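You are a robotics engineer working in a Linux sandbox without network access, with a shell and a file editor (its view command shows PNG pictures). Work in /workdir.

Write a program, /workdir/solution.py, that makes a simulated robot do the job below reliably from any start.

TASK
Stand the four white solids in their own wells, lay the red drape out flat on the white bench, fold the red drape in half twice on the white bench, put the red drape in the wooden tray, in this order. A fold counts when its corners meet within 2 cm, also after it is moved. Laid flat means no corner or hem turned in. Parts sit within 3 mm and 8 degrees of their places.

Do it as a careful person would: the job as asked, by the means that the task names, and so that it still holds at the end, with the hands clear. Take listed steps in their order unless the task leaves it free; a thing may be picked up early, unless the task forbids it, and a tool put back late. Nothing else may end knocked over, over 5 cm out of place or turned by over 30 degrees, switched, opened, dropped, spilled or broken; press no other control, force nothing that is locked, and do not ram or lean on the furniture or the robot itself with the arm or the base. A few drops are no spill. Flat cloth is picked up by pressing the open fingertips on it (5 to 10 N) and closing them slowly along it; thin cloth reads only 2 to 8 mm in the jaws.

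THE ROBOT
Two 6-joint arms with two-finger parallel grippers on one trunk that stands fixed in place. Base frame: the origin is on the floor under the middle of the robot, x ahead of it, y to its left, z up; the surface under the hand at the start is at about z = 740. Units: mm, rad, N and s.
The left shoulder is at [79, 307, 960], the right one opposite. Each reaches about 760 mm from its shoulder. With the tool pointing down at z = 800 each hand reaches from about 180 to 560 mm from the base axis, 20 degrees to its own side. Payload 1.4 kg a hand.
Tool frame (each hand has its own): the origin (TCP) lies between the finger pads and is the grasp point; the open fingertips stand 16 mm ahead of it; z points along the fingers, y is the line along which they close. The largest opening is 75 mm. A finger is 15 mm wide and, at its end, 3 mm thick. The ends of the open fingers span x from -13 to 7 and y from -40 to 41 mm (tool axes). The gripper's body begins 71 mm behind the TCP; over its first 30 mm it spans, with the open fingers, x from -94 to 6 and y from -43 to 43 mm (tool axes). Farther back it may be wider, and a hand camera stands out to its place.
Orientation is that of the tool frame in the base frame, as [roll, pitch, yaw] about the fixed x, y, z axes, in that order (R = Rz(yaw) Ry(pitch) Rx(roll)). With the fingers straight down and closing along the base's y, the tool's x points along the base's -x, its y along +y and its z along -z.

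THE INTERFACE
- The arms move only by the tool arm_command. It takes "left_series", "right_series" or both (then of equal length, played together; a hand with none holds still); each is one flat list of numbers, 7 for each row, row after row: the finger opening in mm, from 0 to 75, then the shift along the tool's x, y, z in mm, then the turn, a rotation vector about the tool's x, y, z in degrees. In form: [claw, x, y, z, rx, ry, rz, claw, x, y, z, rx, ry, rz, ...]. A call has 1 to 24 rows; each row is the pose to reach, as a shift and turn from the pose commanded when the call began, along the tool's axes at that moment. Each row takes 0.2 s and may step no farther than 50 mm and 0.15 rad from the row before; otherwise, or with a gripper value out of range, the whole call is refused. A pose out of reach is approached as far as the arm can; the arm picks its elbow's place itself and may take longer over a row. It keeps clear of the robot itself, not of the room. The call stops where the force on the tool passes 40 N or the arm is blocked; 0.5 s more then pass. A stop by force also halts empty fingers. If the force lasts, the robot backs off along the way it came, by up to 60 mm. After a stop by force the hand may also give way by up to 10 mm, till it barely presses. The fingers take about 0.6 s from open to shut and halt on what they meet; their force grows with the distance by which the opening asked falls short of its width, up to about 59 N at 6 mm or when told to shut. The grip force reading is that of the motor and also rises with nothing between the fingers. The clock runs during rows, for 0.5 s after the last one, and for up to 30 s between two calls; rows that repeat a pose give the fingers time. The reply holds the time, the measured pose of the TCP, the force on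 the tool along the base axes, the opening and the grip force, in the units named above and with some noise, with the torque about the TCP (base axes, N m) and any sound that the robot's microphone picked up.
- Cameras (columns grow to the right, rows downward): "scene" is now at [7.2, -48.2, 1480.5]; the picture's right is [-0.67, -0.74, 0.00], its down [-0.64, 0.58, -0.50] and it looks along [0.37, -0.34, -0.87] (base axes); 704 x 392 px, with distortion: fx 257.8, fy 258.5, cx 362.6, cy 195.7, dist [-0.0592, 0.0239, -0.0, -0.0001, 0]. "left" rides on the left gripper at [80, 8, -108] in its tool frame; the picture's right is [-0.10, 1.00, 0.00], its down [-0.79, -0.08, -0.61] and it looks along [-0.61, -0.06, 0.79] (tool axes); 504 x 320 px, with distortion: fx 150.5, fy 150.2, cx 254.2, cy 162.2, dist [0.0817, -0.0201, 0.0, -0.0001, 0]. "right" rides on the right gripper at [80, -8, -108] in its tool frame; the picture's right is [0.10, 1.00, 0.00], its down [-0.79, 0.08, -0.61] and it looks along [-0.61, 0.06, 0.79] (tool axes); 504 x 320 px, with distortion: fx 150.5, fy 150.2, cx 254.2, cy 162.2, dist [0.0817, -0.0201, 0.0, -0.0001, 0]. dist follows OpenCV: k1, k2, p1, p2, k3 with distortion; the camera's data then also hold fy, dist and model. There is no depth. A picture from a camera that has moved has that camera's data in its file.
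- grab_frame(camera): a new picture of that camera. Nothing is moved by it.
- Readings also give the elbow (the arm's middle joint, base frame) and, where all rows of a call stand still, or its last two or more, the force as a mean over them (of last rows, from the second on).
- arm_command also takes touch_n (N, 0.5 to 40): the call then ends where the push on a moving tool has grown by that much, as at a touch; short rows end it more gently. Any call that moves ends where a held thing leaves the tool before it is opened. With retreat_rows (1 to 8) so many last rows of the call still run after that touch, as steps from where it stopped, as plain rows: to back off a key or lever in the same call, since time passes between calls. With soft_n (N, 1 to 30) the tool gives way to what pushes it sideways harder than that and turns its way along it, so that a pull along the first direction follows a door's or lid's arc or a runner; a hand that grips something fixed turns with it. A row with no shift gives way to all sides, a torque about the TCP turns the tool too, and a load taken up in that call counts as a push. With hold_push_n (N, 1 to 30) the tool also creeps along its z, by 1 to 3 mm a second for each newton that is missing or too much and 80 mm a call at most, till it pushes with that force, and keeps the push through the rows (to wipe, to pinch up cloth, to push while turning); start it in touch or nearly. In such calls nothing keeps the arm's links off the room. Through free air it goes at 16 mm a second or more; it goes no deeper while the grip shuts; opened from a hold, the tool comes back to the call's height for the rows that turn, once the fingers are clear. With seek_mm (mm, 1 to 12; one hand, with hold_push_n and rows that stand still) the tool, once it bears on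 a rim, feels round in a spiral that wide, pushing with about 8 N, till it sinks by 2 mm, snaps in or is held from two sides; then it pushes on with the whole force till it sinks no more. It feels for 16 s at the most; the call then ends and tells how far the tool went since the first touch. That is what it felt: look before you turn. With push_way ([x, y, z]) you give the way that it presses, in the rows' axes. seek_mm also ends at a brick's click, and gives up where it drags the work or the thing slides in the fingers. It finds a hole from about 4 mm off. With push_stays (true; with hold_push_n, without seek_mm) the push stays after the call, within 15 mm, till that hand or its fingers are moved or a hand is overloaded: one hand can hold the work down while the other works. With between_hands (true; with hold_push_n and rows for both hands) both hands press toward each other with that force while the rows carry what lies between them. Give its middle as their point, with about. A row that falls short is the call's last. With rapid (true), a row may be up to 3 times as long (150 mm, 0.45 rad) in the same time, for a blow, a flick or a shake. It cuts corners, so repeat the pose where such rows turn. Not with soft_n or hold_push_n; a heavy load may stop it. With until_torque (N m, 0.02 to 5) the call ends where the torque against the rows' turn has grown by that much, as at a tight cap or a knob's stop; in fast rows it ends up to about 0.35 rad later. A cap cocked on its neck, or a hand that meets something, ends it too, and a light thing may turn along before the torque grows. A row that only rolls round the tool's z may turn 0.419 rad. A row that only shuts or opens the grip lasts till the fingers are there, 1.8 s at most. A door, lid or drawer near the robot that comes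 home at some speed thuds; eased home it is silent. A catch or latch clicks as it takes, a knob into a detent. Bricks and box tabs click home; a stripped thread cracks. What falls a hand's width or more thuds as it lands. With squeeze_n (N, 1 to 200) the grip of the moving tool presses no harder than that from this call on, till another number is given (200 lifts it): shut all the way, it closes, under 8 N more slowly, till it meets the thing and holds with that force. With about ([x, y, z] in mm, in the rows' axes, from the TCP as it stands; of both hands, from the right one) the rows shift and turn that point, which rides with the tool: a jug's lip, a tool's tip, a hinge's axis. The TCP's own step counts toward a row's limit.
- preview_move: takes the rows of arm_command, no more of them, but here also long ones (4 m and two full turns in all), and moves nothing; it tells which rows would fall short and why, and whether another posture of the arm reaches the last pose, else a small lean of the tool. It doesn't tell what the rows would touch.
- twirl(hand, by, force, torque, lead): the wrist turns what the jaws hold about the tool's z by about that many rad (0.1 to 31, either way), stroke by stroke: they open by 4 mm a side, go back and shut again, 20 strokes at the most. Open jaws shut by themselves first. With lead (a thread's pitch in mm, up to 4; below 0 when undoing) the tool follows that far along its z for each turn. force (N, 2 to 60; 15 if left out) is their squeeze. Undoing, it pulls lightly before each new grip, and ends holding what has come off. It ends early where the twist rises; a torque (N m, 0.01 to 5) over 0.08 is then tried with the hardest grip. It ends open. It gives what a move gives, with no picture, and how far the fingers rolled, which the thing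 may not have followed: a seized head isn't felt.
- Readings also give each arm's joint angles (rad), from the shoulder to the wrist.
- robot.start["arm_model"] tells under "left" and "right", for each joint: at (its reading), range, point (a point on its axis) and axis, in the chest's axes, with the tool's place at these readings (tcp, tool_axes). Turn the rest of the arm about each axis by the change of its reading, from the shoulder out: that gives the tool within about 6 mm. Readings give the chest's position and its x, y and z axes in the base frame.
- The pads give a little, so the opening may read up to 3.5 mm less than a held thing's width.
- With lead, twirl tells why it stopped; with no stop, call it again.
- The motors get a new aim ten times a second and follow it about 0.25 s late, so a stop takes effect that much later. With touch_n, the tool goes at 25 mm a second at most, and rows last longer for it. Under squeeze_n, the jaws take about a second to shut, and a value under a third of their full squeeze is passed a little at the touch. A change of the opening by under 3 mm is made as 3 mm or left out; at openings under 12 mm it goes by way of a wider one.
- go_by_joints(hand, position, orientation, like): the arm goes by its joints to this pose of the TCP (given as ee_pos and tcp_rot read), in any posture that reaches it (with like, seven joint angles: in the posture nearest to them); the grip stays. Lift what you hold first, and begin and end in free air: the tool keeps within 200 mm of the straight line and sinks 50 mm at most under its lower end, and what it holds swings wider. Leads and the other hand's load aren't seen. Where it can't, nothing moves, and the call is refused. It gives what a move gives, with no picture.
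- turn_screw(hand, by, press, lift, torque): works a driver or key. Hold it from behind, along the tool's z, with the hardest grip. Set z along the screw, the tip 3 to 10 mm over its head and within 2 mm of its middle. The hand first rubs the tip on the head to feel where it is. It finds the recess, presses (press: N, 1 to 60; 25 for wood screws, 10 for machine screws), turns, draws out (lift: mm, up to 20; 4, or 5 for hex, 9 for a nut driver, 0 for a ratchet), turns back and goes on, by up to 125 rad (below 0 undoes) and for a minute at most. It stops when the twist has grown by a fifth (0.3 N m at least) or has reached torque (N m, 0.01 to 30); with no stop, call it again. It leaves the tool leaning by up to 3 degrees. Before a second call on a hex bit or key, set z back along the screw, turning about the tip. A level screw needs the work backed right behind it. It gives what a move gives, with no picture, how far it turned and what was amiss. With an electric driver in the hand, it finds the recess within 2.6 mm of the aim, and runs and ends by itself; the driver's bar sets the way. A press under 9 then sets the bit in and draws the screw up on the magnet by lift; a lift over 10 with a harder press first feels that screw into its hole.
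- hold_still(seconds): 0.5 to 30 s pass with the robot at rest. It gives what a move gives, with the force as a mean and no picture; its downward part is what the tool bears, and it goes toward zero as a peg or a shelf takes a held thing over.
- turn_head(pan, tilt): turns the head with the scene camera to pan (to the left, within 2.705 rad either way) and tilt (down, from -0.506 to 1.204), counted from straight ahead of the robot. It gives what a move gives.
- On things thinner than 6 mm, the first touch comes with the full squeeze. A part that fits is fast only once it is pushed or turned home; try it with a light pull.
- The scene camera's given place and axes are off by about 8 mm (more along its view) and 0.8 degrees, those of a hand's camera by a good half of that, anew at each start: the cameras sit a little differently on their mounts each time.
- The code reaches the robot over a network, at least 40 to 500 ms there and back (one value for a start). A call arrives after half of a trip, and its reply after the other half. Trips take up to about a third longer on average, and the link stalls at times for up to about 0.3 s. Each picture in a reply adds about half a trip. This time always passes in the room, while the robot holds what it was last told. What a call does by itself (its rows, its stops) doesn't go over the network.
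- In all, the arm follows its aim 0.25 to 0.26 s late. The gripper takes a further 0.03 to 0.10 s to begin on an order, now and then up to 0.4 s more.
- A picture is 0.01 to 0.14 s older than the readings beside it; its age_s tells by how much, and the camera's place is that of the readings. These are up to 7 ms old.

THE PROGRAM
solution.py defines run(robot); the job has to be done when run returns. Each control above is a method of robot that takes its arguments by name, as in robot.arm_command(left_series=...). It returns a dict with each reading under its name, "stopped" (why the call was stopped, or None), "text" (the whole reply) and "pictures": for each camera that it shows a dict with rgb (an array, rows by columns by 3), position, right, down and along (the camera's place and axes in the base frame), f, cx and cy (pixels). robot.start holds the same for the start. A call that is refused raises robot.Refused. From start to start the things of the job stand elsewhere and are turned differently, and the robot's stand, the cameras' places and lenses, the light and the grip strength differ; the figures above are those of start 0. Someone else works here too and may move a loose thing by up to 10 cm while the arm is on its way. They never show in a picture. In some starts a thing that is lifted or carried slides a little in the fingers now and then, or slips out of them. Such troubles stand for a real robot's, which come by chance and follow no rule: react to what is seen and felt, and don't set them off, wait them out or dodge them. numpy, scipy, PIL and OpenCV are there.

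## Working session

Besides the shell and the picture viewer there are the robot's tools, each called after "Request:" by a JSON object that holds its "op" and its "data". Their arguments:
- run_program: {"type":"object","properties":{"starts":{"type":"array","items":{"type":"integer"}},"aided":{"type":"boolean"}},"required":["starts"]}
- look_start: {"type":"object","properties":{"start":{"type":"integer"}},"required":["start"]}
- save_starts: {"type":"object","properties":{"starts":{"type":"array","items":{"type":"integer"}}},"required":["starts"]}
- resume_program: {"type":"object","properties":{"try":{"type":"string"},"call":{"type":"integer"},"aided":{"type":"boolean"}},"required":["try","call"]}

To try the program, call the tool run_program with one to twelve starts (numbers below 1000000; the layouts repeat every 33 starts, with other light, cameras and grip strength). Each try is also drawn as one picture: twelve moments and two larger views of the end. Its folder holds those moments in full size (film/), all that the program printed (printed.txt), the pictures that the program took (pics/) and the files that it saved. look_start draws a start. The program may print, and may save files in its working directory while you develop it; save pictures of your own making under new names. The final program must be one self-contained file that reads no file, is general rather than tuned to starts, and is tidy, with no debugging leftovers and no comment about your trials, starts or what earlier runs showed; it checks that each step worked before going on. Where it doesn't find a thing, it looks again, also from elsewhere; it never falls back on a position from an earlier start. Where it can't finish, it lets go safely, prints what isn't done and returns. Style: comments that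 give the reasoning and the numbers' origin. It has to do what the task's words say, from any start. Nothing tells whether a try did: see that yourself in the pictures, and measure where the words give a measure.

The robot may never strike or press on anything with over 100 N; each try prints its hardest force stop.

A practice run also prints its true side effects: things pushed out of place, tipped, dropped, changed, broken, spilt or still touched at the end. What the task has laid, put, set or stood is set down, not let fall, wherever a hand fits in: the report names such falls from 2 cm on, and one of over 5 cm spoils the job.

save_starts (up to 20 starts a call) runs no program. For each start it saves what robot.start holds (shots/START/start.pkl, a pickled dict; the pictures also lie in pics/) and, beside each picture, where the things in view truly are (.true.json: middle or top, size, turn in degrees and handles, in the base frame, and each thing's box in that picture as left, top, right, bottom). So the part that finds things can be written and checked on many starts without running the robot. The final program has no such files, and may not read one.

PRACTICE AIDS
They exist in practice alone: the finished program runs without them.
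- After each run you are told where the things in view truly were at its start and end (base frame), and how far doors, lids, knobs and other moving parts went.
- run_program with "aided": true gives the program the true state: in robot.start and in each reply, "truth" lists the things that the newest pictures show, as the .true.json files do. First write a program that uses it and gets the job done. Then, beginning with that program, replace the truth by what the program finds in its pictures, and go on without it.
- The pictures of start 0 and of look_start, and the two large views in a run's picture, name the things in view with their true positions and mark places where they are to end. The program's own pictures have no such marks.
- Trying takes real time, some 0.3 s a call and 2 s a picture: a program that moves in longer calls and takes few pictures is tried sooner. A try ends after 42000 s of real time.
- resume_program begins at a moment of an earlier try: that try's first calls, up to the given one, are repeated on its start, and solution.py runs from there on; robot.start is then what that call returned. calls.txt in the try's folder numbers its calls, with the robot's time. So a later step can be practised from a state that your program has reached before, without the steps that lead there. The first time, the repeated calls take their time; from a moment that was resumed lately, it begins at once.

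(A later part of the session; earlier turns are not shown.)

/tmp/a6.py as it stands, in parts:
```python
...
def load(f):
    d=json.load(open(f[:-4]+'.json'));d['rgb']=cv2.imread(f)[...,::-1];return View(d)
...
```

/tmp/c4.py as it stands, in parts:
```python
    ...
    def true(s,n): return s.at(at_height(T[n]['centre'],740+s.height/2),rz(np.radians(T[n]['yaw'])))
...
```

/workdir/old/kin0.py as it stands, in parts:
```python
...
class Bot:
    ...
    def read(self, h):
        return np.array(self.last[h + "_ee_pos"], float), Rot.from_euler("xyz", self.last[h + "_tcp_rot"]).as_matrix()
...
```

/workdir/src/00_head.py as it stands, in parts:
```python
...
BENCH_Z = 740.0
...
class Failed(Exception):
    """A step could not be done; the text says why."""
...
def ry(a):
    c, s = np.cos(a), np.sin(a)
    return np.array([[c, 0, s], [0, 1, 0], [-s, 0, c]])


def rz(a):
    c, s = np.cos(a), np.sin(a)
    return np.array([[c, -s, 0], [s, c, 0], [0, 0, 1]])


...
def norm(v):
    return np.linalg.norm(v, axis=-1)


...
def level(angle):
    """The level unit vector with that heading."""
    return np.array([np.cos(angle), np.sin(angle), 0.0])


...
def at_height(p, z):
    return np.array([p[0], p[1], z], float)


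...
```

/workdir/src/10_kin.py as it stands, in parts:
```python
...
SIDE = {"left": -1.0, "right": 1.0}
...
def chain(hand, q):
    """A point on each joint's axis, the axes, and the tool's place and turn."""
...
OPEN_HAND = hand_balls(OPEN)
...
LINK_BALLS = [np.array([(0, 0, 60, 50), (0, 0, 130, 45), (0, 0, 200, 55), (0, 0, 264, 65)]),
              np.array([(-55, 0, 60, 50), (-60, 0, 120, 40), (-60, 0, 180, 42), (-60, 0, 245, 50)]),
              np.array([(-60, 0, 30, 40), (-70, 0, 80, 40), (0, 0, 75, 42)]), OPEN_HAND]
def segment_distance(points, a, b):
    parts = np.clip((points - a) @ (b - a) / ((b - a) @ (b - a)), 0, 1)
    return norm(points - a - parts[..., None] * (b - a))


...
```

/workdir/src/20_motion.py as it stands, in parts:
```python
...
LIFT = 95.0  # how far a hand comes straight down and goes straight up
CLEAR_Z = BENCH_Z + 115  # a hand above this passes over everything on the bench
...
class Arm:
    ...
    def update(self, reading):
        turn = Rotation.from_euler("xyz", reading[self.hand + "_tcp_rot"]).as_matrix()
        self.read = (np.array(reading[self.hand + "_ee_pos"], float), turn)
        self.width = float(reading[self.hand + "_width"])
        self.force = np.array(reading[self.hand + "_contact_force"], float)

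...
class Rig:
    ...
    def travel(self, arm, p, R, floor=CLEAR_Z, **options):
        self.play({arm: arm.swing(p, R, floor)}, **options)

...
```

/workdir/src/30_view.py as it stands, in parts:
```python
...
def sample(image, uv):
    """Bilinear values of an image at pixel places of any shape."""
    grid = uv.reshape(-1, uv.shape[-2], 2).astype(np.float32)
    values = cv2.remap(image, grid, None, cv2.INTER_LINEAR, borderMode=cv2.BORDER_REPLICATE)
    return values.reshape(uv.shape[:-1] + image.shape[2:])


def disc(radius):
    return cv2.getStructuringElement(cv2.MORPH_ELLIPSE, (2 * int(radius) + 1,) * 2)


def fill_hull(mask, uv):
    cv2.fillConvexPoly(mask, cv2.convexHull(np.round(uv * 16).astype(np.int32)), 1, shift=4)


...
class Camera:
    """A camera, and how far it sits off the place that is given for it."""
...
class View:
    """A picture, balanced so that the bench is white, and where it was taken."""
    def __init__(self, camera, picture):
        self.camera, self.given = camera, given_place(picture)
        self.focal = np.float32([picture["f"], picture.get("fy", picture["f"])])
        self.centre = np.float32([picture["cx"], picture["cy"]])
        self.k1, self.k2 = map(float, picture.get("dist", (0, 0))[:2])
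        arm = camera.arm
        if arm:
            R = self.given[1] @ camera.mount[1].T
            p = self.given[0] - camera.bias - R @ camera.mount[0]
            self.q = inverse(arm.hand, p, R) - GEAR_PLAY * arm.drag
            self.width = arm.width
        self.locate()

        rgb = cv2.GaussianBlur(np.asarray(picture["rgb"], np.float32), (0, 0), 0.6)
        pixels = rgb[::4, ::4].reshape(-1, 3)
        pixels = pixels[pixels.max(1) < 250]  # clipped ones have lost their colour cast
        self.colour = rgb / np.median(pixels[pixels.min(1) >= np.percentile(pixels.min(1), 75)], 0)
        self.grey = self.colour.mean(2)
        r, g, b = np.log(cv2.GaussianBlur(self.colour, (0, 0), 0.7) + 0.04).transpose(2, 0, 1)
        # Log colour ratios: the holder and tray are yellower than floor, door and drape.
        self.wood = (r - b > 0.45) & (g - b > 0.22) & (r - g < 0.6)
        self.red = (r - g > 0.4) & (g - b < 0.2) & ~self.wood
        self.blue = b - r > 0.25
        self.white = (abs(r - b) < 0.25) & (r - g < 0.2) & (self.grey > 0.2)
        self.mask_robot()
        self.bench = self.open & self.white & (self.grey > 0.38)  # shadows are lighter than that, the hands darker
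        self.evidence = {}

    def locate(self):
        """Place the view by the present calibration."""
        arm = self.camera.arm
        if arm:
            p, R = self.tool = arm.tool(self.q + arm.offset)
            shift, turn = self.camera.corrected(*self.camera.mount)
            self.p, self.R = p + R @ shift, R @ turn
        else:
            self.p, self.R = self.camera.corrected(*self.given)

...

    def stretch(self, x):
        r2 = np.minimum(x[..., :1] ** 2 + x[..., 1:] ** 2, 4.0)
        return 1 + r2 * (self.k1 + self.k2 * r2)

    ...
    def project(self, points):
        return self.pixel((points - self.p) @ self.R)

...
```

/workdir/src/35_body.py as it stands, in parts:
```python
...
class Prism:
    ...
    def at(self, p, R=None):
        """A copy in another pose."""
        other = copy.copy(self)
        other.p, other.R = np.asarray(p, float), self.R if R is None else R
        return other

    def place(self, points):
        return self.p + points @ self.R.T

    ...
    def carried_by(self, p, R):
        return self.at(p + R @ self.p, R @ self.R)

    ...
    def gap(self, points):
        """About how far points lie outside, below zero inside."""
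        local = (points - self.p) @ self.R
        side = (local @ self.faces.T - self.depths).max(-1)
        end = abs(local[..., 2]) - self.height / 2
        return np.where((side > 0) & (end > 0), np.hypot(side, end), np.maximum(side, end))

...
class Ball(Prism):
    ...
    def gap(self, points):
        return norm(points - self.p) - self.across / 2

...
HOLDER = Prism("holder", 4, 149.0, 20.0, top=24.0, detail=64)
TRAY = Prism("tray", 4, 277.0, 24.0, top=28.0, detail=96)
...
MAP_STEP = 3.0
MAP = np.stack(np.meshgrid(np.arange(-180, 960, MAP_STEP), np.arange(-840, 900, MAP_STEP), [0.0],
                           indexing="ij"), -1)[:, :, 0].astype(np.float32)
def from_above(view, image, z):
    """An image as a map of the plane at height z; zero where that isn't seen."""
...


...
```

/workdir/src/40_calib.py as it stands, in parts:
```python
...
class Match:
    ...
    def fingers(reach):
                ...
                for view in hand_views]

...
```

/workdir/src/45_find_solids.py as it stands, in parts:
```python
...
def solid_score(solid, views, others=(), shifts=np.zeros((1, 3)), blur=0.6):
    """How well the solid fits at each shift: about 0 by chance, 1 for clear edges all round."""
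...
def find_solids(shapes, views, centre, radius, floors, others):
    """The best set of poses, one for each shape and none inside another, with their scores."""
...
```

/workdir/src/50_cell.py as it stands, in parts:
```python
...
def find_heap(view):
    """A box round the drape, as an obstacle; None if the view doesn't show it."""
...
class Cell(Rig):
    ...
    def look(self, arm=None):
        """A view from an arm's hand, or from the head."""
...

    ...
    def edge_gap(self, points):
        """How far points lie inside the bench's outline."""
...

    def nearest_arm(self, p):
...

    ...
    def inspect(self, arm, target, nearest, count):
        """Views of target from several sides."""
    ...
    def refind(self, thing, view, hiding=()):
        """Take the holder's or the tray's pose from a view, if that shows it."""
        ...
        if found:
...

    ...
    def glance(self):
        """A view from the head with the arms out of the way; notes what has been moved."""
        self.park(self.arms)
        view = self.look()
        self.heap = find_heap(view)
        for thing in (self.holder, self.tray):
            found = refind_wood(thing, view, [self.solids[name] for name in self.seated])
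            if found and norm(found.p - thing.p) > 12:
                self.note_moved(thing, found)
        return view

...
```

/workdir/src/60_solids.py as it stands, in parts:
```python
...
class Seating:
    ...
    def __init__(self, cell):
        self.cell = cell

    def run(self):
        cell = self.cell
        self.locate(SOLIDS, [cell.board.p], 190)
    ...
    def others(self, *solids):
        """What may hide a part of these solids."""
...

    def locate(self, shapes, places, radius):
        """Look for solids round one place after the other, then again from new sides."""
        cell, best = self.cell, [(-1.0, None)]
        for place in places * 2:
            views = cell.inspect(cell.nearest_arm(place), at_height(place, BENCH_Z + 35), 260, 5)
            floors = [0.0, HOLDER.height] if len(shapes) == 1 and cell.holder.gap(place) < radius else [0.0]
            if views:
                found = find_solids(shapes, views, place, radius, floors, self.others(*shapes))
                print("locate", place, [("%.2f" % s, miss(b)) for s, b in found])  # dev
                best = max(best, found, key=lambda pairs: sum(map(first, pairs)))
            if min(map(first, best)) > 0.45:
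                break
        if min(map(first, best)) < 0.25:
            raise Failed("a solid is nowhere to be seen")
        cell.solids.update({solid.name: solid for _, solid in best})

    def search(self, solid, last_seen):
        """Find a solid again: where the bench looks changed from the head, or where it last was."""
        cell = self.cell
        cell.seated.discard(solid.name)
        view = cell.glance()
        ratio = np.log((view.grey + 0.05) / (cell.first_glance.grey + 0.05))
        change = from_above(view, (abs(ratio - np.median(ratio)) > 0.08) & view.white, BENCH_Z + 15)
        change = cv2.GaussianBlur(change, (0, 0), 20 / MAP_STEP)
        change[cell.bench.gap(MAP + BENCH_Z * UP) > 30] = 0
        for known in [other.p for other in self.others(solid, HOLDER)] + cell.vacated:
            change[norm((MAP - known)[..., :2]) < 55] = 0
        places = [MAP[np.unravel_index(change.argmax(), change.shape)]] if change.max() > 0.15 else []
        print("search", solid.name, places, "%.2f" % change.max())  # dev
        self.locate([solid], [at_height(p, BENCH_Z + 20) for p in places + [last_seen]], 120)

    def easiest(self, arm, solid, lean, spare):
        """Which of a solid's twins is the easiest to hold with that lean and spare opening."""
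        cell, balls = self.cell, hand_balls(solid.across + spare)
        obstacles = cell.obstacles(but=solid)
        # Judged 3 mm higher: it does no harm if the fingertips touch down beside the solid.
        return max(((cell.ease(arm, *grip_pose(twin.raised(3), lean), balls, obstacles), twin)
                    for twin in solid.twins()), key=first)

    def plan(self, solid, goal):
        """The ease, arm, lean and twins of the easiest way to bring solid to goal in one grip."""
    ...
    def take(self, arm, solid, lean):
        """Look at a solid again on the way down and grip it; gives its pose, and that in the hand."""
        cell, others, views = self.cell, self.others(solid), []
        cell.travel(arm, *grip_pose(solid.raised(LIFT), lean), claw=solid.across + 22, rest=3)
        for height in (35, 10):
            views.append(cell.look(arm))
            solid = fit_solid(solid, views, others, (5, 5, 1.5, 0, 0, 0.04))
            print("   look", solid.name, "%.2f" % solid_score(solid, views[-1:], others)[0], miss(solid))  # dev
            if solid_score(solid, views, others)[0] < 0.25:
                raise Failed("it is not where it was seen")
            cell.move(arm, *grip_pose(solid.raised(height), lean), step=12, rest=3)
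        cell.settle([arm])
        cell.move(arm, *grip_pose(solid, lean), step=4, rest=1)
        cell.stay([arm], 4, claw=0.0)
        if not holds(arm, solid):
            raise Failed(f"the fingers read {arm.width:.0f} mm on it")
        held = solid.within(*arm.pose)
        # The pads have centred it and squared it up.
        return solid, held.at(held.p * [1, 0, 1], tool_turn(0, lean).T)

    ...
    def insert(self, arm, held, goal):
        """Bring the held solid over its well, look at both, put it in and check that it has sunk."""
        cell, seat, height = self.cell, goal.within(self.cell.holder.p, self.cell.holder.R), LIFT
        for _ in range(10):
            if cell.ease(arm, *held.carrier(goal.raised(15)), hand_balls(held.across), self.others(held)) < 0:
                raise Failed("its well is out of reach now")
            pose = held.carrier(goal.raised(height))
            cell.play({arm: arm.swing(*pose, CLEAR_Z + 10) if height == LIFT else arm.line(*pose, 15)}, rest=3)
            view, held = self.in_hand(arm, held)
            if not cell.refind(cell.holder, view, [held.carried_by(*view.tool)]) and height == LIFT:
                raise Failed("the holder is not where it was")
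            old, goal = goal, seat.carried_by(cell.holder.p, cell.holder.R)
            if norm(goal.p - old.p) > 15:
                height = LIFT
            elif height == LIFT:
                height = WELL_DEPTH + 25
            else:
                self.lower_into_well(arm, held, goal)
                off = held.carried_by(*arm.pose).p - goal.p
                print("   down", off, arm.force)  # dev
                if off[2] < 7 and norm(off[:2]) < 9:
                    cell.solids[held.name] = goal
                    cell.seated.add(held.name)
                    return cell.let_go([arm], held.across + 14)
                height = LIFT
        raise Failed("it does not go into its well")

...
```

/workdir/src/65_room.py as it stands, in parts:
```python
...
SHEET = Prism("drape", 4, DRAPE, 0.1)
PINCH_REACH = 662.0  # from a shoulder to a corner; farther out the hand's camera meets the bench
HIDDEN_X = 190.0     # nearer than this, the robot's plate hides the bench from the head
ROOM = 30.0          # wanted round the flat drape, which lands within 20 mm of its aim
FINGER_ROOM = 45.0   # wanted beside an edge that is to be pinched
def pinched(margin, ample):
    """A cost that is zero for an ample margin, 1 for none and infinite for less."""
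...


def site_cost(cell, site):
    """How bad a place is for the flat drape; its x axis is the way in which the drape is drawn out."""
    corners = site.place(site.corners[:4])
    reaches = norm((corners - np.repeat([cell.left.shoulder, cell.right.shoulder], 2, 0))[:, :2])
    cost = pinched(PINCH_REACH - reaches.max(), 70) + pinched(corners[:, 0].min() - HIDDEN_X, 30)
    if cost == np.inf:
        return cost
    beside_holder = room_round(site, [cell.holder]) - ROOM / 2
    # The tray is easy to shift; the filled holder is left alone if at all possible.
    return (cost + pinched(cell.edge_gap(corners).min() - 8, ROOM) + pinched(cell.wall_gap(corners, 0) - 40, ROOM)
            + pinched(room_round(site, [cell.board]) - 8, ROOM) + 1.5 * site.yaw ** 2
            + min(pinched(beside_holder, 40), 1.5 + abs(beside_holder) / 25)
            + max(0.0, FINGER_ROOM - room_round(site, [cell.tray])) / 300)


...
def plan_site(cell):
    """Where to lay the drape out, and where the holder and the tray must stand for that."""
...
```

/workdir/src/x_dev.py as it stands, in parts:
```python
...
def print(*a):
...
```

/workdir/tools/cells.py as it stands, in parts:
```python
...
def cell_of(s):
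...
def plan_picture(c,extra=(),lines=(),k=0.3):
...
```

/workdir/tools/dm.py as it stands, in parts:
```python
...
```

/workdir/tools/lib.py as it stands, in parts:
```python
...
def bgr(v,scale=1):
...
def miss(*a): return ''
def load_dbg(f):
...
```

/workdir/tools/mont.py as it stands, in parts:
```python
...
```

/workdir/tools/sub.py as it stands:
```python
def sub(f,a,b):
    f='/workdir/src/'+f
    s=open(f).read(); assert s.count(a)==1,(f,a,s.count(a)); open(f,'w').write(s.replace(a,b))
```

```bash
cd /workdir && sed -n 1,60p src/40_calib.py; python3 tools/dm.py 2 0.8 runs/063_start8/dbg_124_held.jpg runs/063_start8/dbg_100_held.jpg
```

```text
# --------------------------------------------------------------- calibration
# The joints read up to 3 degrees off and the cameras sit off their mounts.
# Both are solved for together from the edges of the holder, the tray and the
# fingers, seen from several sides. The spreads are those of the specification.

ARM_SPREAD = np.array([*np.radians([0.4, 0.6, 0.5, 2.5, 2.0, 2.0]), 4, 3, 6, *np.radians([0.3, 0.6, 0.1])])
HAND_CAMERA_SPREAD = np.array([3.0, 3.0, 5.0, *np.radians([0.4] * 3)])
SCENE_CAMERA_SPREAD = np.array([5.0, 5.0, 9.0, *np.radians([0.7] * 3)])
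PLACE_SPREAD = np.array([30.0, 30.0, 0.3])  # of a thing's x, y and yaw before it is fitted


class Match:
    """Edge points of a thing (of the fingers, for None) paired with edges in a view."""

    def __init__(self, view, thing, edges, contrast, reach, shift=0.0):
        self.view, self.thing = view, thing
        p, R = (thing.p, thing.R) if thing else view.tool
        points, along, out = edges @ R.T
        uv, normal = view.normals(p + points, along, out)
        uv += shift
        distance, strength = view.seek_edges(uv, normal, contrast, reach)
        found = uv + distance[:, None] * normal
        if thing is None:
            good = sample(view.grey, found - 2.5 * normal) < 0.42
        else:
            good = sample(view.open, found) > 0
            if contrast is LESS_WARM:
                good &= sample(np.uint8(view.wood), found - 2.5 * normal) > 0
                good &= sample(np.uint8(view.wood | view.red), found + 3.5 * normal) == 0
            else:
                good &= sample(np.uint8(view.wood), found) > 0
        good &= strength > 0.02
        self.points, self.found, self.normal = edges[0][good], found[good], normal[good]

    def misses(self):
        """Pixels from each point to its edge."""
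        p, R = (self.thing.p, self.thing.R) if self.thing else self.view.tool
        return ((self.view.project(p + self.points @ R.T) - self.found) * self.normal).sum(1)


def finger_edges(width):
    rows = []
    for i, count, out in ((0, 10, -1), (1, 2, -1), (3, 4, 1), (4, 10, 1)):
        side = FINGER[i + 1] - FINGER[i]
        rows += [(FINGER[i] + t * side + [0, width / 2, 0], unit(side), (0, out, 0))
                 for t in (np.arange(count) + 0.7) / (count + 0.4)]
    edges = np.array(rows).transpose(1, 0, 2)
    return np.hstack([edges, edges * [1, -1, 1]])


def wood_matches(view, thing, reach, shift=0.0):
    """Matches of a wooden thing's outline and, once it is nearly in place, of its wells."""
    matches = [Match(view, thing, thing.edges(view.p, True), LESS_WARM, reach, shift)]
    if thing.name == HOLDER.name and reach <= 3:
        matches.append(Match(view, thing, WELL_RIMS, BRIGHTER, reach, shift))
    return matches


def outline_shift(view, thing, span=30):
    """The shift in pixels that lays a wooden thing's outline on the wood in a view."""
```

View /workdir/v/a.png

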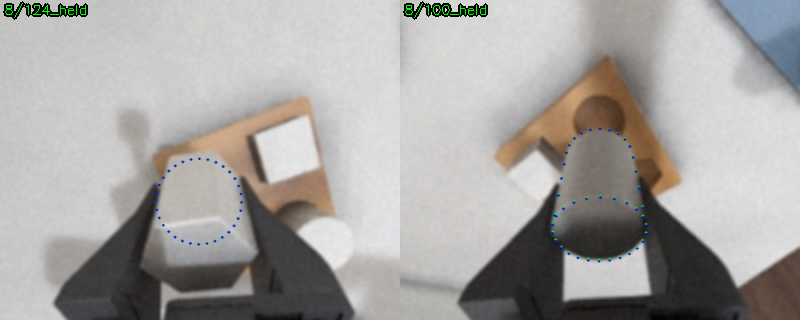

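```bash
cd /workdir && sed -n 1,125p src/35_body.py
```

```text
# -------------------------------------------------------------- rigid things

def polygon(sides, across):
    """Corners of a regular polygon; a hexagon has two on its x axis, a square none."""
    angles = 2 * np.pi * (np.arange(sides) + (0.5 if sides == 4 else 0.0)) / sides
    return np.array([level(a) for a in angles]) * across / 2 / np.cos(np.pi / sides)


def rim(corners, count):
    """About count points round a level polygon, with its direction and outward normal there."""
    each = int(np.ceil(count / len(corners)))
    sides = np.roll(corners, -1, 0) - corners
    parts = 0.05 + 0.9 * (np.arange(each) + 0.5) / each
    points = (corners[:, None] + parts[:, None] * sides[:, None]).reshape(-1, 3)
    along = np.repeat(unit(sides), each, 0)
    return np.array([points, along, np.cross(along, UP)])


class Prism:
    """A prism round its own z axis, with its middle at p and turned by R."""

    def __init__(self, name, sides, across, height, top=0.0, detail=24, length=None):
        self.name, self.sides, self.across, self.height = name, sides, across, height
        self.round = sides > 6
        self.rest_z = BENCH_Z + top - height / 2
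        self.p, self.R = self.rest_z * UP, np.eye(3)
        outline = polygon(sides, across) * [1, (length or across) / across, 1]
        self.corners = np.vstack([outline + s * height / 2 * UP for s in (1, -1)])
        middles, _, self.faces = rim(outline, sides)
        self.depths = norm(middles)
        # Edge points, each with its direction and the normals of the faces that meet there.
        table = [(p + s * height / 2 * UP, along, out, s * UP)
                 for s in (1, -1) for p, along, out in zip(*rim(outline, detail))]
        rims = len(table)
        table += [(corner + t * height * UP, UP, self.faces[i], self.faces[i - 1])
                  for i, corner in enumerate(outline) for t in (-0.36, -0.12, 0.12, 0.36)]
        self.table = np.array(table).transpose(1, 0, 2)
        self.sharp = (np.arange(len(table)) < rims) | (not self.round)

    def at(self, p, R=None):
        """A copy in another pose."""
        other = copy.copy(self)
        other.p, other.R = np.asarray(p, float), self.R if R is None else R
        return other

    def place(self, points):
        return self.p + points @ self.R.T

    def within(self, p, R):
        """This pose counted in a frame; carried_by undoes it."""
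        return self.at((self.p - p) @ R, R.T @ self.R)

    def carried_by(self, p, R):
        return self.at(p + R @ self.p, R @ self.R)

    def carrier(self, goal):
        """The pose of the frame that carries this to goal."""
        R = goal.R @ self.R.T
        return goal.p - R @ self.p, R

    def raised(self, height):
        return self.at(self.p + height * UP)

    @property
    def yaw(self):
        return heading(self.R[:, 0])

    def twins(self):
        """The poses that look the same, but for those with the z axis pointing down."""
        turns = [self.R @ rx(flip) @ rz(2 * np.pi * k / self.sides)
                 for flip in (0, np.pi) for k in range(self.sides)]
        return [self.at(self.p, R) for R in turns if R[2, 2] > -0.5]

    def edges(self, eye, outline_only=False):
        """Points, directions and outward sides, in own axes, of the edges seen from eye."""
        points, along, one, other = self.table
        sight = (eye - self.p) @ self.R - points
        a, b = (sight * one).sum(1) > 0, (sight * other).sum(1) > 0
        seen = (a != b) | (a & self.sharp & (not outline_only))
        return np.array([points, along, one + other])[:, seen]

    def gap(self, points):
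        """About how far points lie outside, below zero inside."""
        local = (points - self.p) @ self.R
        side = (local @ self.faces.T - self.depths).max(-1)
        end = abs(local[..., 2]) - self.height / 2
        return np.where((side > 0) & (end > 0), np.hypot(side, end), np.maximum(side, end))

    def hides(self, eye, points):
        """Whether this stands between eye and each of the points."""
        normals = np.vstack([self.faces, UP, -UP]) @ self.R.T
        depths = np.append(self.depths, [self.height / 2] * 2) + 1
        # The line of sight is inside from the last face that it enters to the first that it leaves.
        before, after = (eye - self.p) @ normals.T - depths, (points - self.p) @ normals.T - depths
        crossing = before / np.where(before == after, 1e-9, before - after)
        enters = np.where(before >= after, crossing, 0).max(-1)
        return np.maximum(enters, 0) < np.where(before < after, crossing, 1).min(-1)


class Ball(Prism):
    def __init__(self, name, across):
        super().__init__(name, 32, across, across)
        self.corners = np.vstack([polygon(12, 0.966 * across * np.cos(a)) + across / 2 * np.sin(a) * UP
                                  for a in np.linspace(-np.pi / 2, np.pi / 2, 7)])

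    def twins(self):
        return [self.at(self.p, rz(yaw) @ ry(-lean)) for yaw in np.radians(np.arange(0, 360, 15))
                for lean in np.radians(np.arange(-40, 56, 8))]

    def edges(self, eye, outline_only=False):
        sight = (eye - self.p) @ self.R
        axis, sine = unit(sight), min(self.across / 2 / norm(sight), 0.9)
        side = unit(np.cross(axis, np.eye(3)[np.argmin(abs(axis))]))
        out = self.faces[:, :2] @ [side, np.cross(axis, side)]
        points = self.across / 2 * (sine * axis + np.sqrt(1 - sine ** 2) * out)
        return np.array([points, np.cross(axis, out), out])

    def gap(self, points):
        return norm(points - self.p) - self.across / 2

    def hides(self, eye, points):
        sight = points - eye
        nearest = np.clip(sight @ (self.p - eye) / (sight ** 2).sum(-1), 0, 1)
        return self.gap(eye + nearest[:, None] * sight) < 1
```

```bash
cd /workdir && cat > /tmp/t.py <<'E'
exec(open('/workdir/tools/lib.py').read())
import glob
for f in ['runs/063_start8/dbg_124_held.pkl','runs/063_start8/dbg_100_held.pkl']+sorted(glob.glob('runs/063_start32/dbg_*_held.pkl'))[-2:]+sorted(glob.glob('runs/063_start0/dbg_*_held.pkl'))[-2:]:
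    v,th,_,T=load_dbg(f)
    h=[t for n,t in T.items() if 'holder' in n][0]
    print(f,th[0].name,{k:h[k] for k in h if k in('centre','yaw','turn','top')}, 'wood px',v.wood.sum(), 'mean wood col', v.colour[v.wood].mean(0) if v.wood.any() else None)
E
python3 /tmp/t.py; grep -n -B6 "Putting" runs/063_start32/log.txt | cut -c1-200 | head -20;  grep -n -B6 "Putting" runs/063_start8/log.txt | cut -c1-200 | head -8
```

```text
runs/063_start8/dbg_124_held.pkl ball {'centre': [495.0, 481.0, 752.0], 'yaw': 59.0} wood px 171 mean wood col [0.73 0.57 0.43]
runs/063_start8/dbg_100_held.pkl cylinder {'centre': [496.0, 481.0, 752.0], 'yaw': 59.0} wood px 2901 mean wood col [0.65 0.48 0.34]
runs/063_start32/dbg_141_held.pkl ball {'centre': [521.0, 379.0, 752.0], 'yaw': 65.0} wood px 1161 mean wood col [0.51 0.39 0.28]
runs/063_start32/dbg_144_held.pkl ball {'centre': [521.0, 379.0, 752.0], 'yaw': 65.0} wood px 4016 mean wood col [0.73 0.55 0.37]
runs/063_start0/dbg_201_held.pkl ball {'centre': [625.0, -99.0, 752.0], 'yaw': -14.0} wood px 9914 mean wood col [0.65 0.49 0.32]
runs/063_start0/dbg_203_held.pkl ball {'centre': [625.0, -99.0, 752.0], 'yaw': -14.0} wood px 13040 mean wood col [0.65 0.49 0.33]
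27-   down [-1.2  0.8 -4.8] [-5.1  4.   2.8]
28-ball plan 0.85 ('left', 0) call 128
29-   look ball 0.46 vs truth [-0.7  4.4  0.7] tilt 8/0
30-   look ball 0.88 vs truth [-0.2  4.6 -0.7] tilt 8/0
31-   held [7.5 5.9 6.  6.  6.  6. ] [-0.2 -0.1 -0.9] vs truth [ 0.2  4.8 -0.8] tilt 15/7
32-   refind holder 0.32 vs truth [0.9 5.2 1.7] tilt 0/0
33:Putting the ball back: the holder is not where it was.
24-six-sided prism relay -0.10 ('left', 45) call 111
25-ball plan 0.81 ('left', 0) call 111
26-   look ball 0.29 vs truth [ 72.2 -11.8 -10.2] tilt 0/0
27-   look ball 0.29 vs truth [ 73.3 -10.9 -10.5] tilt 0/0
28-   held [2.5 2.3 2.1 2.  1.2 0.9] [-0.   0.   0.2] vs truth [ 303.2 -148.6   90.5] tilt 23/0
29-   refind holder 0.13 vs truth [-2.2  5.9  2. ] tilt 0/0
30:Putting the ball back: the holder is not where it was.
--
```

```bash
cd /workdir && cat > /tmp/t.py <<'E'
exec(open('/workdir/tools/lib.py').read())
import glob
rows=[]
for f in sorted(glob.glob('runs/063_start*/dbg_*_held.pkl')+glob.glob('runs/02[0-5]_start*/dbg_*_held.pkl')):
    try: v,th,_,T=load_dbg(f)
    except Exception as e: continue
    h=[t for n,t in T.items() if 'holder' in n][0]
    H=HOLDER.at(at_height(h['centre'],HOLDER.rest_z),rz(np.radians(h['yaw'])))
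    m=np.zeros(v.grey.shape,np.uint8); fill_hull(m,v.project(H.place(H.corners[:4]*[.85,.85,1])))
    r,g,b=np.log(cv2.GaussianBlur(v.colour,(0,0),.7)+.04).transpose(2,0,1)
    m=(m>0)&(v.open>0)&(r-b>.15); m=cv2.erode(np.uint8(m),disc(2))>0
    if m.sum()>200: rows.append((np.percentile((r-b)[m],20),f[5:-9],np.percentile((r-b)[m],[20,80]),np.percentile((g-b)[m],[20,80]),np.percentile(((g-b)/(r-b))[m],[10,90]),round(float(v.wood[m].mean()),2)))
rows.sort(key=first)
for r in rows[:24:3]+rows[24::max(1,len(rows)//10)]: print(*r[1:])
print(len(rows))
E
python3 /tmp/t.py
```

```text
063_start16/dbg_151 [0.17 0.58] [0.09 0.34] [0.49 0.6 ] 0.43
023_start2/dbg_259 [0.2  0.45] [0.11 0.23] [0.49 0.59] 0.2
023_start2/dbg_226 [0.2  0.46] [0.11 0.24] [0.5  0.58] 0.22
023_start4/dbg_096 [0.22 0.78] [0.11 0.44] [0.48 0.59] 0.76
023_start2/dbg_190 [0.25 0.59] [0.12 0.33] [0.46 0.59] 0.39
023_start4/dbg_146 [0.27 0.67] [0.13 0.39] [0.47 0.6 ] 0.72
063_start32/dbg_141 [0.3  0.61] [0.14 0.34] [0.45 0.56] 0.24
063_start3/dbg_222 [0.3  0.43] [0.15 0.21] [0.47 0.53] 0.09
063_start8/dbg_124 [0.31 0.39] [0.14 0.19] [0.43 0.53] 0.02
023_start27/dbg_158 [0.34 0.45] [0.17 0.24] [0.47 0.55] 0.21
024_start9/dbg_164 [0.49 0.61] [0.27 0.34] [0.5  0.59] 0.84
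024_start9/dbg_081 [0.54 0.74] [0.28 0.42] [0.52 0.58] 0.94
063_start8/dbg_076 [0.57 0.7 ] [0.32 0.38] [0.51 0.59] 0.99
063_start28/dbg_117 [0.59 0.69] [0.32 0.39] [0.52 0.6 ] 0.94
063_start13/dbg_168 [0.6  0.72] [0.34 0.41] [0.53 0.6 ] 0.98
063_start13/dbg_190 [0.61 0.69] [0.36 0.4 ] [0.55 0.61] 0.97
063_start0/dbg_133 [0.65 0.89] [0.37 0.53] [0.53 0.6 ] 0.89
190/tmp/t.py:12: RuntimeWarning: divide by zero encountered in divide
  if m.sum()>200: rows.append((np.percentile((r-b)[m],20),f[5:-9],np.percentile((r-b)[m],[20,80]),np.percentile((g-b)[m],[20,80]),np.percentile(((g-b)/(r-b))[m],[10,90]),round(float(v.wood[m].mean()),2)))
```

```bash
cd /workdir && ls shots | wc -l && cat > /tmp/t.py <<'E'
exec(open('/workdir/tools/lib.py').read())
import glob,os
ims=[];rows=[]
for s in sorted(map(int,os.listdir('shots'))):
    st=pickle.load(open('shots/%d/start.pkl'%s,'rb'))
    v=View(Camera('scene',st),st['pictures']['scene'])
    T={t['name']:t for t in (lambda j:j if isinstance(j,list) else j['things'])(json.load(open(glob.glob('shots/%d/pics/*scene.true.json'%s)[0])))}
    r,g,b=np.log(cv2.GaussianBlur(v.colour,(0,0),.7)+.04).transpose(2,0,1)
    hue=(g-b)/np.maximum(r-b,.01)
    m=np.zeros(v.grey.shape,np.uint8)
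    for n,t in T.items():
        for S,k in ((HOLDER,'holder'),(TRAY,'tray')):
            if k in n and 'centre' in t:
                H=S.at(at_height(t['centre'],S.rest_z),rz(np.radians(t['yaw']))); fill_hull(m,v.project(H.place(H.corners[:4])))
    on=cv2.erode(np.uint8((m>0)&(r-b>.15)&~v.red),disc(2))>0; off=cv2.erode(np.uint8((cv2.dilate(m,disc(12))==0)&(r-b>.25)&~v.red),disc(2))>0
    rows.append((s,np.percentile((r-b)[on],[10,50]) if on.any() else None,np.percentile(hue[on],[5,95]) if on.any() else None,off.sum(),np.percentile((r-b)[off],[50,95]),np.percentile(hue[off],[50,95,99])))
    new=(r-b>.25)&(hue>.43)&(r-g<.6)
    if s in(0,1,2,8): 
        im=bgr(v); im[new]=(0,255,0); im[v.wood]=(255,0,0); ims.append(im)
for r in rows[::3]: print(*r)
print(min(r[1][0] for r in rows if r[1] is not None))
cv2.imwrite('v/a.png',np.vstack([np.hstack(ims[:2]),np.hstack(ims[2:])])[::2,::2])
E
python3 /tmp/t.py
```

```text
33
0 [0.48 0.62] [0.55 0.64] 29981 [0.36 0.43] [0.4  0.58 0.6 ]
3 [0.55 0.63] [0.56 0.61] 15370 [0.37 0.43] [0.38 0.42 0.57]
6 [0.48 0.53] [0.5  0.61] 4182 [0.32 0.39] [0.39 0.57 0.61]
9 [0.48 0.55] [0.5  0.58] 5077 [0.31 0.38] [0.3  0.5  0.53]
12 [0.54 0.61] [0.52 0.61] 18617 [0.35 0.41] [0.38 0.55 0.59]
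15 [0.49 0.55] [0.5  0.58] 8396 [0.3  0.36] [0.34 0.4  0.43]
18 [0.51 0.59] [0.53 0.59] 19147 [0.36 0.42] [0.38 0.54 0.57]
21 [0.48 0.58] [0.53 0.64] 6161 [0.35 0.4 ] [0.37 0.42 0.55]
24 [0.54 0.63] [0.53 0.62] 21990 [0.39 0.46] [0.42 0.58 0.62]
27 [0.49 0.54] [0.51 0.59] 14679 [0.34 0.41] [0.34 0.45 0.51]
30 [0.5  0.55] [0.53 0.6 ] 16154 [0.3  0.35] [0.31 0.39 0.61]
0.4038098335266113
```

```bash
cd /workdir && sed -n 62,121p src/10_kin.py; cat runs/0{23,24,25,63}_start*/log.txt | grep -E "^   look" | awk '{n=$2; s=$3; if(n=="six-sided"){s=$4}; print n, s}' | sort -k1,1 -k2,2n | awk '{a[$1]=a[$1]" "$2} END{for(k in a) print k, substr(a[k],1,100)}'
```

```text
    elbow = bend + ELBOW_STRAIGHT
    return np.array([s * azimuth, lift, elbow, pitch - lift - elbow, swing, roll])


def tool_turn(yaw, lean=0.0):
    """Fingers down and closing across the heading yaw, their tips leaning toward it."""
    return rz(yaw) @ ry(np.pi - lean)


def hand_balls(claw):
    """Balls (x, y, z, radius in the tool frame) that cover fingers, body and camera."""
    # Cuts through a finger: z, the x of its sloping edge, half its thickness.
    cuts = [(15, -8, 1), (2, -17, 2), (-12, -26, 3), (-26, -36, 5), (-40, -45, 8), (-58, -58, 11)]
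    balls = [(x, s * (claw / 2 + r), z, r) for z, edge, r in cuts
             for x in np.linspace(edge + r, 6 - r / 2, 3) for s in (-1, 1)]
    balls += [(x, y, -94, 26) for x in (-74, -20) for y in (-22, 22)]
    return np.array(balls + [(42, 0, -130, 22), (88, 0, -118, 26), (-44, 0, -150, 38)], float)


OPEN = 75.0
OPEN_HAND = hand_balls(OPEN)
# The same for upper arm, forearm, wrist and hand, sized by where preview_move lets the arms meet.
LINK_BALLS = [np.array([(0, 0, 60, 50), (0, 0, 130, 45), (0, 0, 200, 55), (0, 0, 264, 65)]),
              np.array([(-55, 0, 60, 50), (-60, 0, 120, 40), (-60, 0, 180, 42), (-60, 0, 245, 50)]),
              np.array([(-60, 0, 30, 40), (-70, 0, 80, 40), (0, 0, 75, 42)]), OPEN_HAND]


def segment_distance(points, a, b):
    parts = np.clip((points - a) @ (b - a) / ((b - a) @ (b - a)), 0, 1)
    return norm(points - a - parts[..., None] * (b - a))


def box_distance(points, half):
    beyond = abs(points) - half
    return norm(np.maximum(beyond, 0)) + np.minimum(beyond.max(-1), 0)


def body_gap(hand, q):
    """Clearance of a hand from the plate that carries the arms, its own arm and the parked one."""
    points, _, p, R = chain(hand, q)
    balls = np.vstack([OPEN_HAND, [(-79, 42, -64, 22), (-79, -42, -64, 22)]])  # with the fingers' roots
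    centres = np.vstack([p + balls[:, :3] @ R.T, points[3:5]])
    radii = np.append(balls[:, 3], [40, 40])
    gaps = [box_distance(centres - PLATE_CENTRE, PLATE_HALF), box_distance(centres - BEAM_CENTRE, BEAM_HALF),
            segment_distance(centres, points[1], points[2]) - 45]
    own, other = SHOULDER[hand], SHOULDER[hand] * [1, -1, 1]
    gaps += [segment_distance(centres, own - 70 * UP, own) - 50,
             segment_distance(centres, other - 70 * UP, other + UPPER_ARM * UP) - 115]
    return (np.min(gaps, 0) - radii).min()


def arms_gap(left, right):
    """Clearance between the arms at these joint angles, from the shoulders to the fingers."""
    covers = []
    for hand, q in zip(SIDE, (left, right)):
        points, _, p, R = chain(hand, q)
        frames = [(point, rz(SIDE[hand] * q[0]) @ ry(pitch)) for point, pitch in zip(points[1:4], np.cumsum(q[1:4]))]
        covers.append(np.vstack([p + balls[:, :3] @ R.T for (p, R), balls in zip(frames + [(p, R)], LINK_BALLS)]))
    radii = np.vstack(LINK_BALLS)[:, 3]
    return (cdist(*covers) - radii[:, None] - radii).min()
cube  -0.01 0.00 0.00 0.01 0.09 0.12 0.45 0.48 0.53 0.54 0.61 0.62 0.64 0.64 0.66 0.67 0.67 0.67 0.69 0.7
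six-sided  0.00 0.23 0.29 0.35 0.46 0.51 0.53 0.57 0.59 0.62 0.64 0.65 0.65 0.69 0.69 0.70 0.70 0.71 0.72 0.73
ball  -0.32 0.12 0.16 0.27 0.27 0.27 0.28 0.29 0.29 0.29 0.31 0.31 0.35 0.37 0.39 0.39 0.41 0.46 0.46 0.4
cylinder  -0.10 0.21 0.47 0.50 0.54 0.54 0.56 0.57 0.60 0.64 0.66 0.66 0.66 0.67 0.68 0.68 0.69 0.69 0.69 0.7
```

```bash
cd /workdir && cat tools/cells.py && cat > /tmp/e.py <<'E'
import sys; sys.path.insert(0,'/workdir/tools')
from sub import sub
sub('30_view.py','''        self.blue = b - r > 0.25
''','''        self.pale = self.wood | (r - b > 0.22) & (g - b > 0.42 * (r - b))  # glare leaves wood only its hue
        self.blue = b - r > 0.25
''')
sub('40_calib.py','''                good &= sample(np.uint8(view.wood), found - 2.5 * normal) > 0
''','''                good &= sample(np.uint8(view.pale), found - 2.5 * normal) > 0
''')
sub('40_calib.py','''                good &= sample(np.uint8(view.wood), found) > 0
''','''                good &= sample(np.uint8(view.pale), found) > 0
''')
sub('10_kin.py','''def arms_gap(left, right):
    """Clearance between the arms at these joint angles, from the shoulders to the fingers."""
    covers = []
    for hand, q in zip(SIDE, (left, right)):
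        points, _, p, R = chain(hand, q)
        frames = [(point, rz(SIDE[hand] * q[0]) @ ry(pitch)) for point, pitch in zip(points[1:4], np.cumsum(q[1:4]))]
        covers.append(np.vstack([p + balls[:, :3] @ R.T for (p, R), balls in zip(frames + [(p, R)], LINK_BALLS)]))
    radii = np.vstack(LINK_BALLS)[:, 3]
    return (cdist(*covers) - radii[:, None] - radii).min()''','''def arm_balls(hand, q):
    """The centres of the balls that cover an arm from its shoulder to its fingers."""
    points, _, p, R = chain(hand, q)
    frames = [(point, rz(SIDE[hand] * q[0]) @ ry(pitch)) for point, pitch in zip(points[1:4], np.cumsum(q[1:4]))]
    return np.vstack([p + balls[:, :3] @ R.T for (p, R), balls in zip(frames + [(p, R)], LINK_BALLS)])


def arms_gap(left, right):
    """Clearance between the arms at these joint angles."""
    return (cdist(arm_balls("left", left), arm_balls("right", right)) - LINK_RADII[:, None] - LINK_RADII).min()''')
sub('10_kin.py','''(0, 0, 75, 42)]), OPEN_HAND]
''','''(0, 0, 75, 42)]), OPEN_HAND]
LINK_RADII = np.vstack(LINK_BALLS)[:, 3]
''')
sub('30_view.py','''    def stretch(self, x):''','''    def mask_arm(self, arm):
        """Take an arm out of the open part of a scene view."""
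        hidden, ring = np.zeros_like(self.open), np.array([level(angle) for angle in np.arange(8) * np.pi / 4])
        for centre, radius in zip(arm_balls(arm.hand, arm.q), LINK_RADII):
            fill_hull(hidden, self.project(centre + (radius + 15) * ring @ self.R.T))
        self.open &= 1 - hidden

    def stretch(self, x):''')
sub('50_cell.py','''        view = self.look()
        self.heap = find_heap(view)
''','''        view = self.look()
        for arm in self.arms:
            view.mask_arm(arm)
        self.heap = find_heap(view)
''')
s=open('/workdir/src/60_solids.py').read()
a=s.index('    def locate(self'); b=s.index('    def easiest(')
s=s[:a]+'''    def locate(self, shapes, places, radius):
        """Look for solids round one place after the other, then at the likeliest one from new sides."""
        cell, views, found = self.cell, [[] for _ in places], [[(0.0, None)] for _ in places]

        def weakest(i):
            return min(map(first, found[i]))

        for visit in range(len(places) + 2):
            i = visit if visit < len(places) else max(range(len(places)), key=weakest)
            views[i] += cell.inspect(cell.nearest_arm(places[i]), at_height(places[i], BENCH_Z + 35), 260, 5)
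            floors = [0.0, HOLDER.height] if len(shapes) == 1 and cell.holder.gap(places[i]) < radius else [0.0]
            if views[i]:
                found[i] = find_solids(shapes, views[i], places[i], radius, floors, self.others(*shapes))
                print("locate", places[i][:2], *["%.2f %s" % (s, (miss(b) or "")[9:]) for s, b in found[i]])  # dev
            # The more views agree, the less likely is a fit by chance.
            if weakest(i) > (0.45 if visit == i else 0.3):
                break
        best = max(range(len(places)), key=weakest)
        if weakest(best) < 0.2:
            raise Failed("a solid is nowhere to be seen")
        cell.solids.update({solid.name: solid for _, solid in found[best]})

    def search(self, solid, last_seen):
        """Find a solid again: where the bench looks changed from the head, or on the way that it went."""
        cell, way = self.cell, np.array([solid.p, last_seen + 1]) * [1, 1, 0]
        cell.seated.discard(solid.name)
        view = cell.glance()
        ratio = np.log((view.grey + 0.05) / (cell.first_glance.grey + 0.05))
        changed = (abs(ratio - np.median(ratio)) > 0.08) & view.white & view.open & cell.first_glance.open
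        change = cv2.GaussianBlur(from_above(view, changed, BENCH_Z + 15), (0, 0), 20 / MAP_STEP)
        change[cell.edge_gap(MAP) < 10] = 0
        for known in [other.p for other in self.others(solid, HOLDER)] + cell.vacated:
            change[norm((MAP - known)[..., :2]) < 55] = 0
        change /= 1 + (segment_distance(MAP, *way) / 200) ** 2
        places = []
        while change.max() > 0.08 and len(places) < 3:
            places.append(MAP[np.unravel_index(change.argmax(), change.shape)])
            print("search", solid.name, places[-1], "%.2f" % change.max())  # dev
            change[norm(MAP - places[-1]) < 120] = 0
        for place in np.linspace(*way, 5):
            places += [place] * all(norm(place - p) > 100 for p in places)
        self.locate([solid], [at_height(p, BENCH_Z + 20) for p in places], 120)

'''+s[b:]
open('/workdir/src/60_solids.py','w').write(s)
sub('60_solids.py','''            if not cell.refind(cell.holder, view, [held.carried_by(*view.tool)]) and height == LIFT:
                raise Failed("the holder is not where it was")
            old, goal = goal, seat.carried_by(cell.holder.p, cell.holder.R)
''','''            if not cell.refind(cell.holder, view, [held.carried_by(*view.tool)]) and height == LIFT:
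                cell.glance()
                cell.travel(arm, *pose, CLEAR_Z + 10, rest=0)
            old, goal = goal, seat.carried_by(cell.holder.p, cell.holder.R)
''')
sub('60_solids.py','''            if solid_score(solid, views, others)[0] < 0.25:
''','''            if solid_score(solid, views[-1:], others)[0] < (0.2 if len(views) == 1 else 0.33):
''')
E
python3 /tmp/e.py; cat runs/0{23,24,25,63}_start*/log.txt | grep -E -A1 "^   look" | grep -B1 -E "^   held" | grep look | awk '{n=$2; s=$3; if(n=="six-sided"){s=$4}; print s, n}' | sort -n | head -22 | tr '\n' ' '; sed -n 125,189p src/35_body.py | grep -n -A12 "def from_above"
```

```text
"""cell_of(layout): a Cell with the true furnishing and the solids seated; draw(cells): plan pictures"""
exec(open('/workdir/tools/lib.py').read())
KNOWN=pickle.load(open('/workdir/tools/known.pkl','rb'))
KNOWN[4]['parts board']=dict(centre=[559,122,747],yaw=45)
for s,y in ((8,240),(13,140),(14,140),(15,140),(28,240)): KNOWN[s]['white bench']=dict(top=[496,y,740],yaw=90)
class R0: pass
class _S: calls=0
SPY=[_S]
def cell_of(s):
    r=R0(); r.start=pickle.load(open(f'/workdir/shots/{s}/start.pkl','rb')); c=Cell(r); T=KNOWN[s]
    f=lambda sh,n: sh.at(at_height(T[n]['centre'],sh.p[2]),rz(np.radians(T[n]['yaw'])))
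    c.holder,c.tray,c.board=f(HOLDER,'wooden holder'),f(TRAY,'wooden tray'),f(BOARD,'parts board')
    b=T['white bench']; c.bench=BENCH.at(b['top'],rz(np.radians(b['yaw']-90)))
    for sh in SOLIDS: c.solids[sh.name]=seated_pose(sh,c.holder); c.seated.add(sh.name)
    return c
def plan_picture(c,extra=(),lines=(),k=0.3):
    im=np.full((int(1150*k),int(1700*k),3),255,np.uint8)
    px=lambda P: np.int32(np.c_[(850-np.reshape(P,(-1,3))[:,1])*k,(1000-np.reshape(P,(-1,3))[:,0])*k])
    box=lambda t,col,w=1: cv2.polylines(im,[px(t.place(t.corners[:t.sides]))],True,col,w,cv2.LINE_AA)
    cv2.fillPoly(im,[px([[-80,-410,0],[150,-410,0],[150,410,0],[-80,410,0]])],(220,220,220))
    for t,col in ((c.bench,(0,0,0)),(c.holder,(0,140,220)),(c.tray,(0,140,220)),(c.board,(220,100,0))): box(t,col)
    for t,col in extra: box(t,col)
    for P in lines: cv2.polylines(im,[px(P)],False,(200,0,200),1,cv2.LINE_AA)
    return im
-0.01 cube 0.00 cube 0.00 cube 0.00 six-sided 0.01 cube 0.12 ball 0.21 cylinder 0.23 six-sided 0.27 ball 0.27 ball 0.29 ball 0.45 cube 0.46 ball 0.49 ball 0.51 six-sided 0.54 cube 0.54 cylinder 0.56 ball 0.56 cylinder 0.57 ball 0.58 ball 0.59 six-sided 24:def from_above(view, image, z):
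25-    """An image as a map of the plane at height z; zero where that isn't seen."""
26-    return sample(np.float32(image) * view.open, view.project(MAP + np.float32(z * UP)))
27-
28-
29-def find_square(shape, inside, around):
30-    """Where a square covers the most of one map and the band round it the most of another.
31-
32-    Gives the shape standing there and the mean of the first map over it.
33-    """
34-    best = -np.inf, None, 0.0
35-    span = np.arange(-0.75 * shape.across - 30, 0.75 * shape.across + 31, MAP_STEP)
36-    span -= span[len(span) // 2]
```

```bash
cd /workdir && cat > /tmp/e.py <<'E'
import sys; sys.path.insert(0,'/workdir/tools')
from sub import sub
sub('60_solids.py','''            if solid_score(solid, views[-1:], others)[0] < (0.2 if len(views) == 1 else 0.33):
''','''            # From close by a wrong shape scores up to 0.3, but so may a ball in flat light.
            strict = len(views) > 1 and self.searches.count(solid.name) < 2
            if solid_score(solid, views[-1:], others)[0] < (0.33 if strict else 0.2):
''')
sub('60_solids.py','''        self.cell = cell

    def run''','''        self.cell = cell
        self.searches = []  # the names of the solids that had to be found again

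    def run''')
sub('60_solids.py','''        cell.seated.discard(solid.name)
        view = cell.glance()''','''        cell.seated.discard(solid.name)
        self.searches.append(solid.name)
        view = cell.glance()''')
sub('65_room.py','''PINCH_REACH = 662.0  # from a shoulder to a corner; farther out the hand's camera meets the bench
HIDDEN_X = 190.0     # nearer than this, the robot's plate hides the bench from the head
''','''LAY_REACH = 700.0    # from a shoulder to a corner; farther out the hand's camera meets the bench
NEAREST_X = 215.0    # nearer than this, the robot's plate keeps a hand from pinching
''')
sub('65_room.py','''pinched(PINCH_REACH - reaches.max(), 70) + pinched(corners[:, 0].min() - HIDDEN_X, 30)''','''2 * pinched(LAY_REACH - reaches.max(), 110) + pinched(corners[:, 0].min() - NEAREST_X, 45)''')
E
python3 /tmp/e.py; cat > /tmp/t.py <<'E'
import sys
exec(open('/workdir/tools/cells.py').read())
from multiprocessing import Pool
def f(s):
    c=cell_of(s)
    try: site,g=plan_site(c)
    except Failed as e: return s,None,plan_picture(c,k=.2)
    co=site.place(site.corners[:4]); re=norm((co-np.repeat([c.left.shoulder,c.right.shoulder],2,0))[:,:2]).max()
    im=plan_picture(c,[(site,(0,0,255))]+[(x,(0,180,0)) for x in g.values()],k=.2); cv2.putText(im,str(s),(5,20),0,.6,(0,0,0))
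    return s,"%s %d cost %.1f reach %.0f near %.0f moves %s"%(site.p[:2],round(np.degrees(site.yaw)),site_cost(c,site),re,co[:,0].min(),[round(float(norm(x.p-t.p))) for t,x in g.items()]),im
import builtins
print=lambda *a:None
R=Pool(2).map(f,range(33))
for s,t,_ in R: builtins.print(s,t)
ims=[R[s][2] for s in (0,4,7,12,16,20,24,30,1,3,8,13)]
cv2.imwrite('v/a.png',np.vstack([np.hstack(ims[i:i+4]) for i in (0,4,8)]))
E
time python3 /tmp/t.py
```

```text
0 [ 430. -230.] 5 cost 5.5 reach 634 near 216 moves [84, 39]
1 [460. 130.] -5 cost 0.3 reach 618 near 246 moves [0, 35]
2 [460. 150.] -5 cost 1.1 reach 626 near 246 moves [0, 241]
3 [450. 100.] 0 cost 0.2 reach 621 near 252 moves [0, 17]
4 [ 460. -320.] 15 cost 5.5 reach 661 near 218 moves [77, 39]
5 [450.  60.] 0 cost 0.8 reach 610 near 252 moves [0, 225]
6 [450.  80.] 0 cost 0.6 reach 615 near 252 moves [0, 139]
7 [ 430. -270.] 5 cost 7.6 reach 655 near 216 moves [137, 62]
8 [460. 150.] -5 cost 1.3 reach 626 near 246 moves [0, 203]
9 [450.  80.] 0 cost 0.8 reach 615 near 252 moves [0, 208]
10 [460. 130.] -5 cost 0.8 reach 618 near 246 moves [0, 173]
11 [460. 150.] -5 cost 0.4 reach 626 near 246 moves [0, 62]
12 [ 460. -320.] 15 cost 2.8 reach 661 near 218 moves [0, 78]
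13 [460. 130.] -5 cost 0.4 reach 618 near 246 moves [0, 69]
14 [450.  60.] 0 cost 0.7 reach 610 near 252 moves [0, 156]
15 [460.  90.] -5 cost 0.7 reach 615 near 246 moves [0, 148]
16 [ 420. -310.] 0 cost 4.5 reach 694 near 222 moves [0, 69]
17 [460. 130.] -5 cost 0.5 reach 618 near 246 moves [0, 87]
18 [460. 120.] -5 cost 0.7 reach 615 near 246 moves [0, 143]
19 [460. 120.] -5 cost 0.6 reach 615 near 246 moves [0, 121]
20 [ 420. -280.] 0 cost 7.1 reach 676 near 222 moves [102, 140]
21 [460. 130.] -5 cost 0.7 reach 618 near 246 moves [0, 123]
22 [470.  40.] -5 cost 1.3 reach 629 near 256 moves [0, 233]
23 [460. 110.] -5 cost 0.4 reach 614 near 246 moves [0, 69]
24 [ 460. -340.] 15 cost 6.8 reach 671 near 218 moves [103, 52]
25 [460. 150.] -5 cost 0.9 reach 626 near 246 moves [0, 177]
26 [460. 110.] -5 cost 0.5 reach 614 near 246 moves [0, 104]
27 [460. 150.] -5 cost 0.9 reach 626 near 246 moves [0, 164]
28 [460. 150.] -5 cost 0.8 reach 626 near 246 moves [0, 157]
29 [450. 100.] 0 cost 0.8 reach 621 near 252 moves [0, 173]
30 [ 430. -270.] 5 cost 9.8 reach 655 near 216 moves [180, 17]
31 [450.  40.] 0 cost 0.7 reach 605 near 252 moves [0, 191]
32 [460.  50.] -5 cost 0.6 reach 618 near 246 moves [0, 69]
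real	0m48.720s
user	1m33.899s
sys	0m0.248s
```

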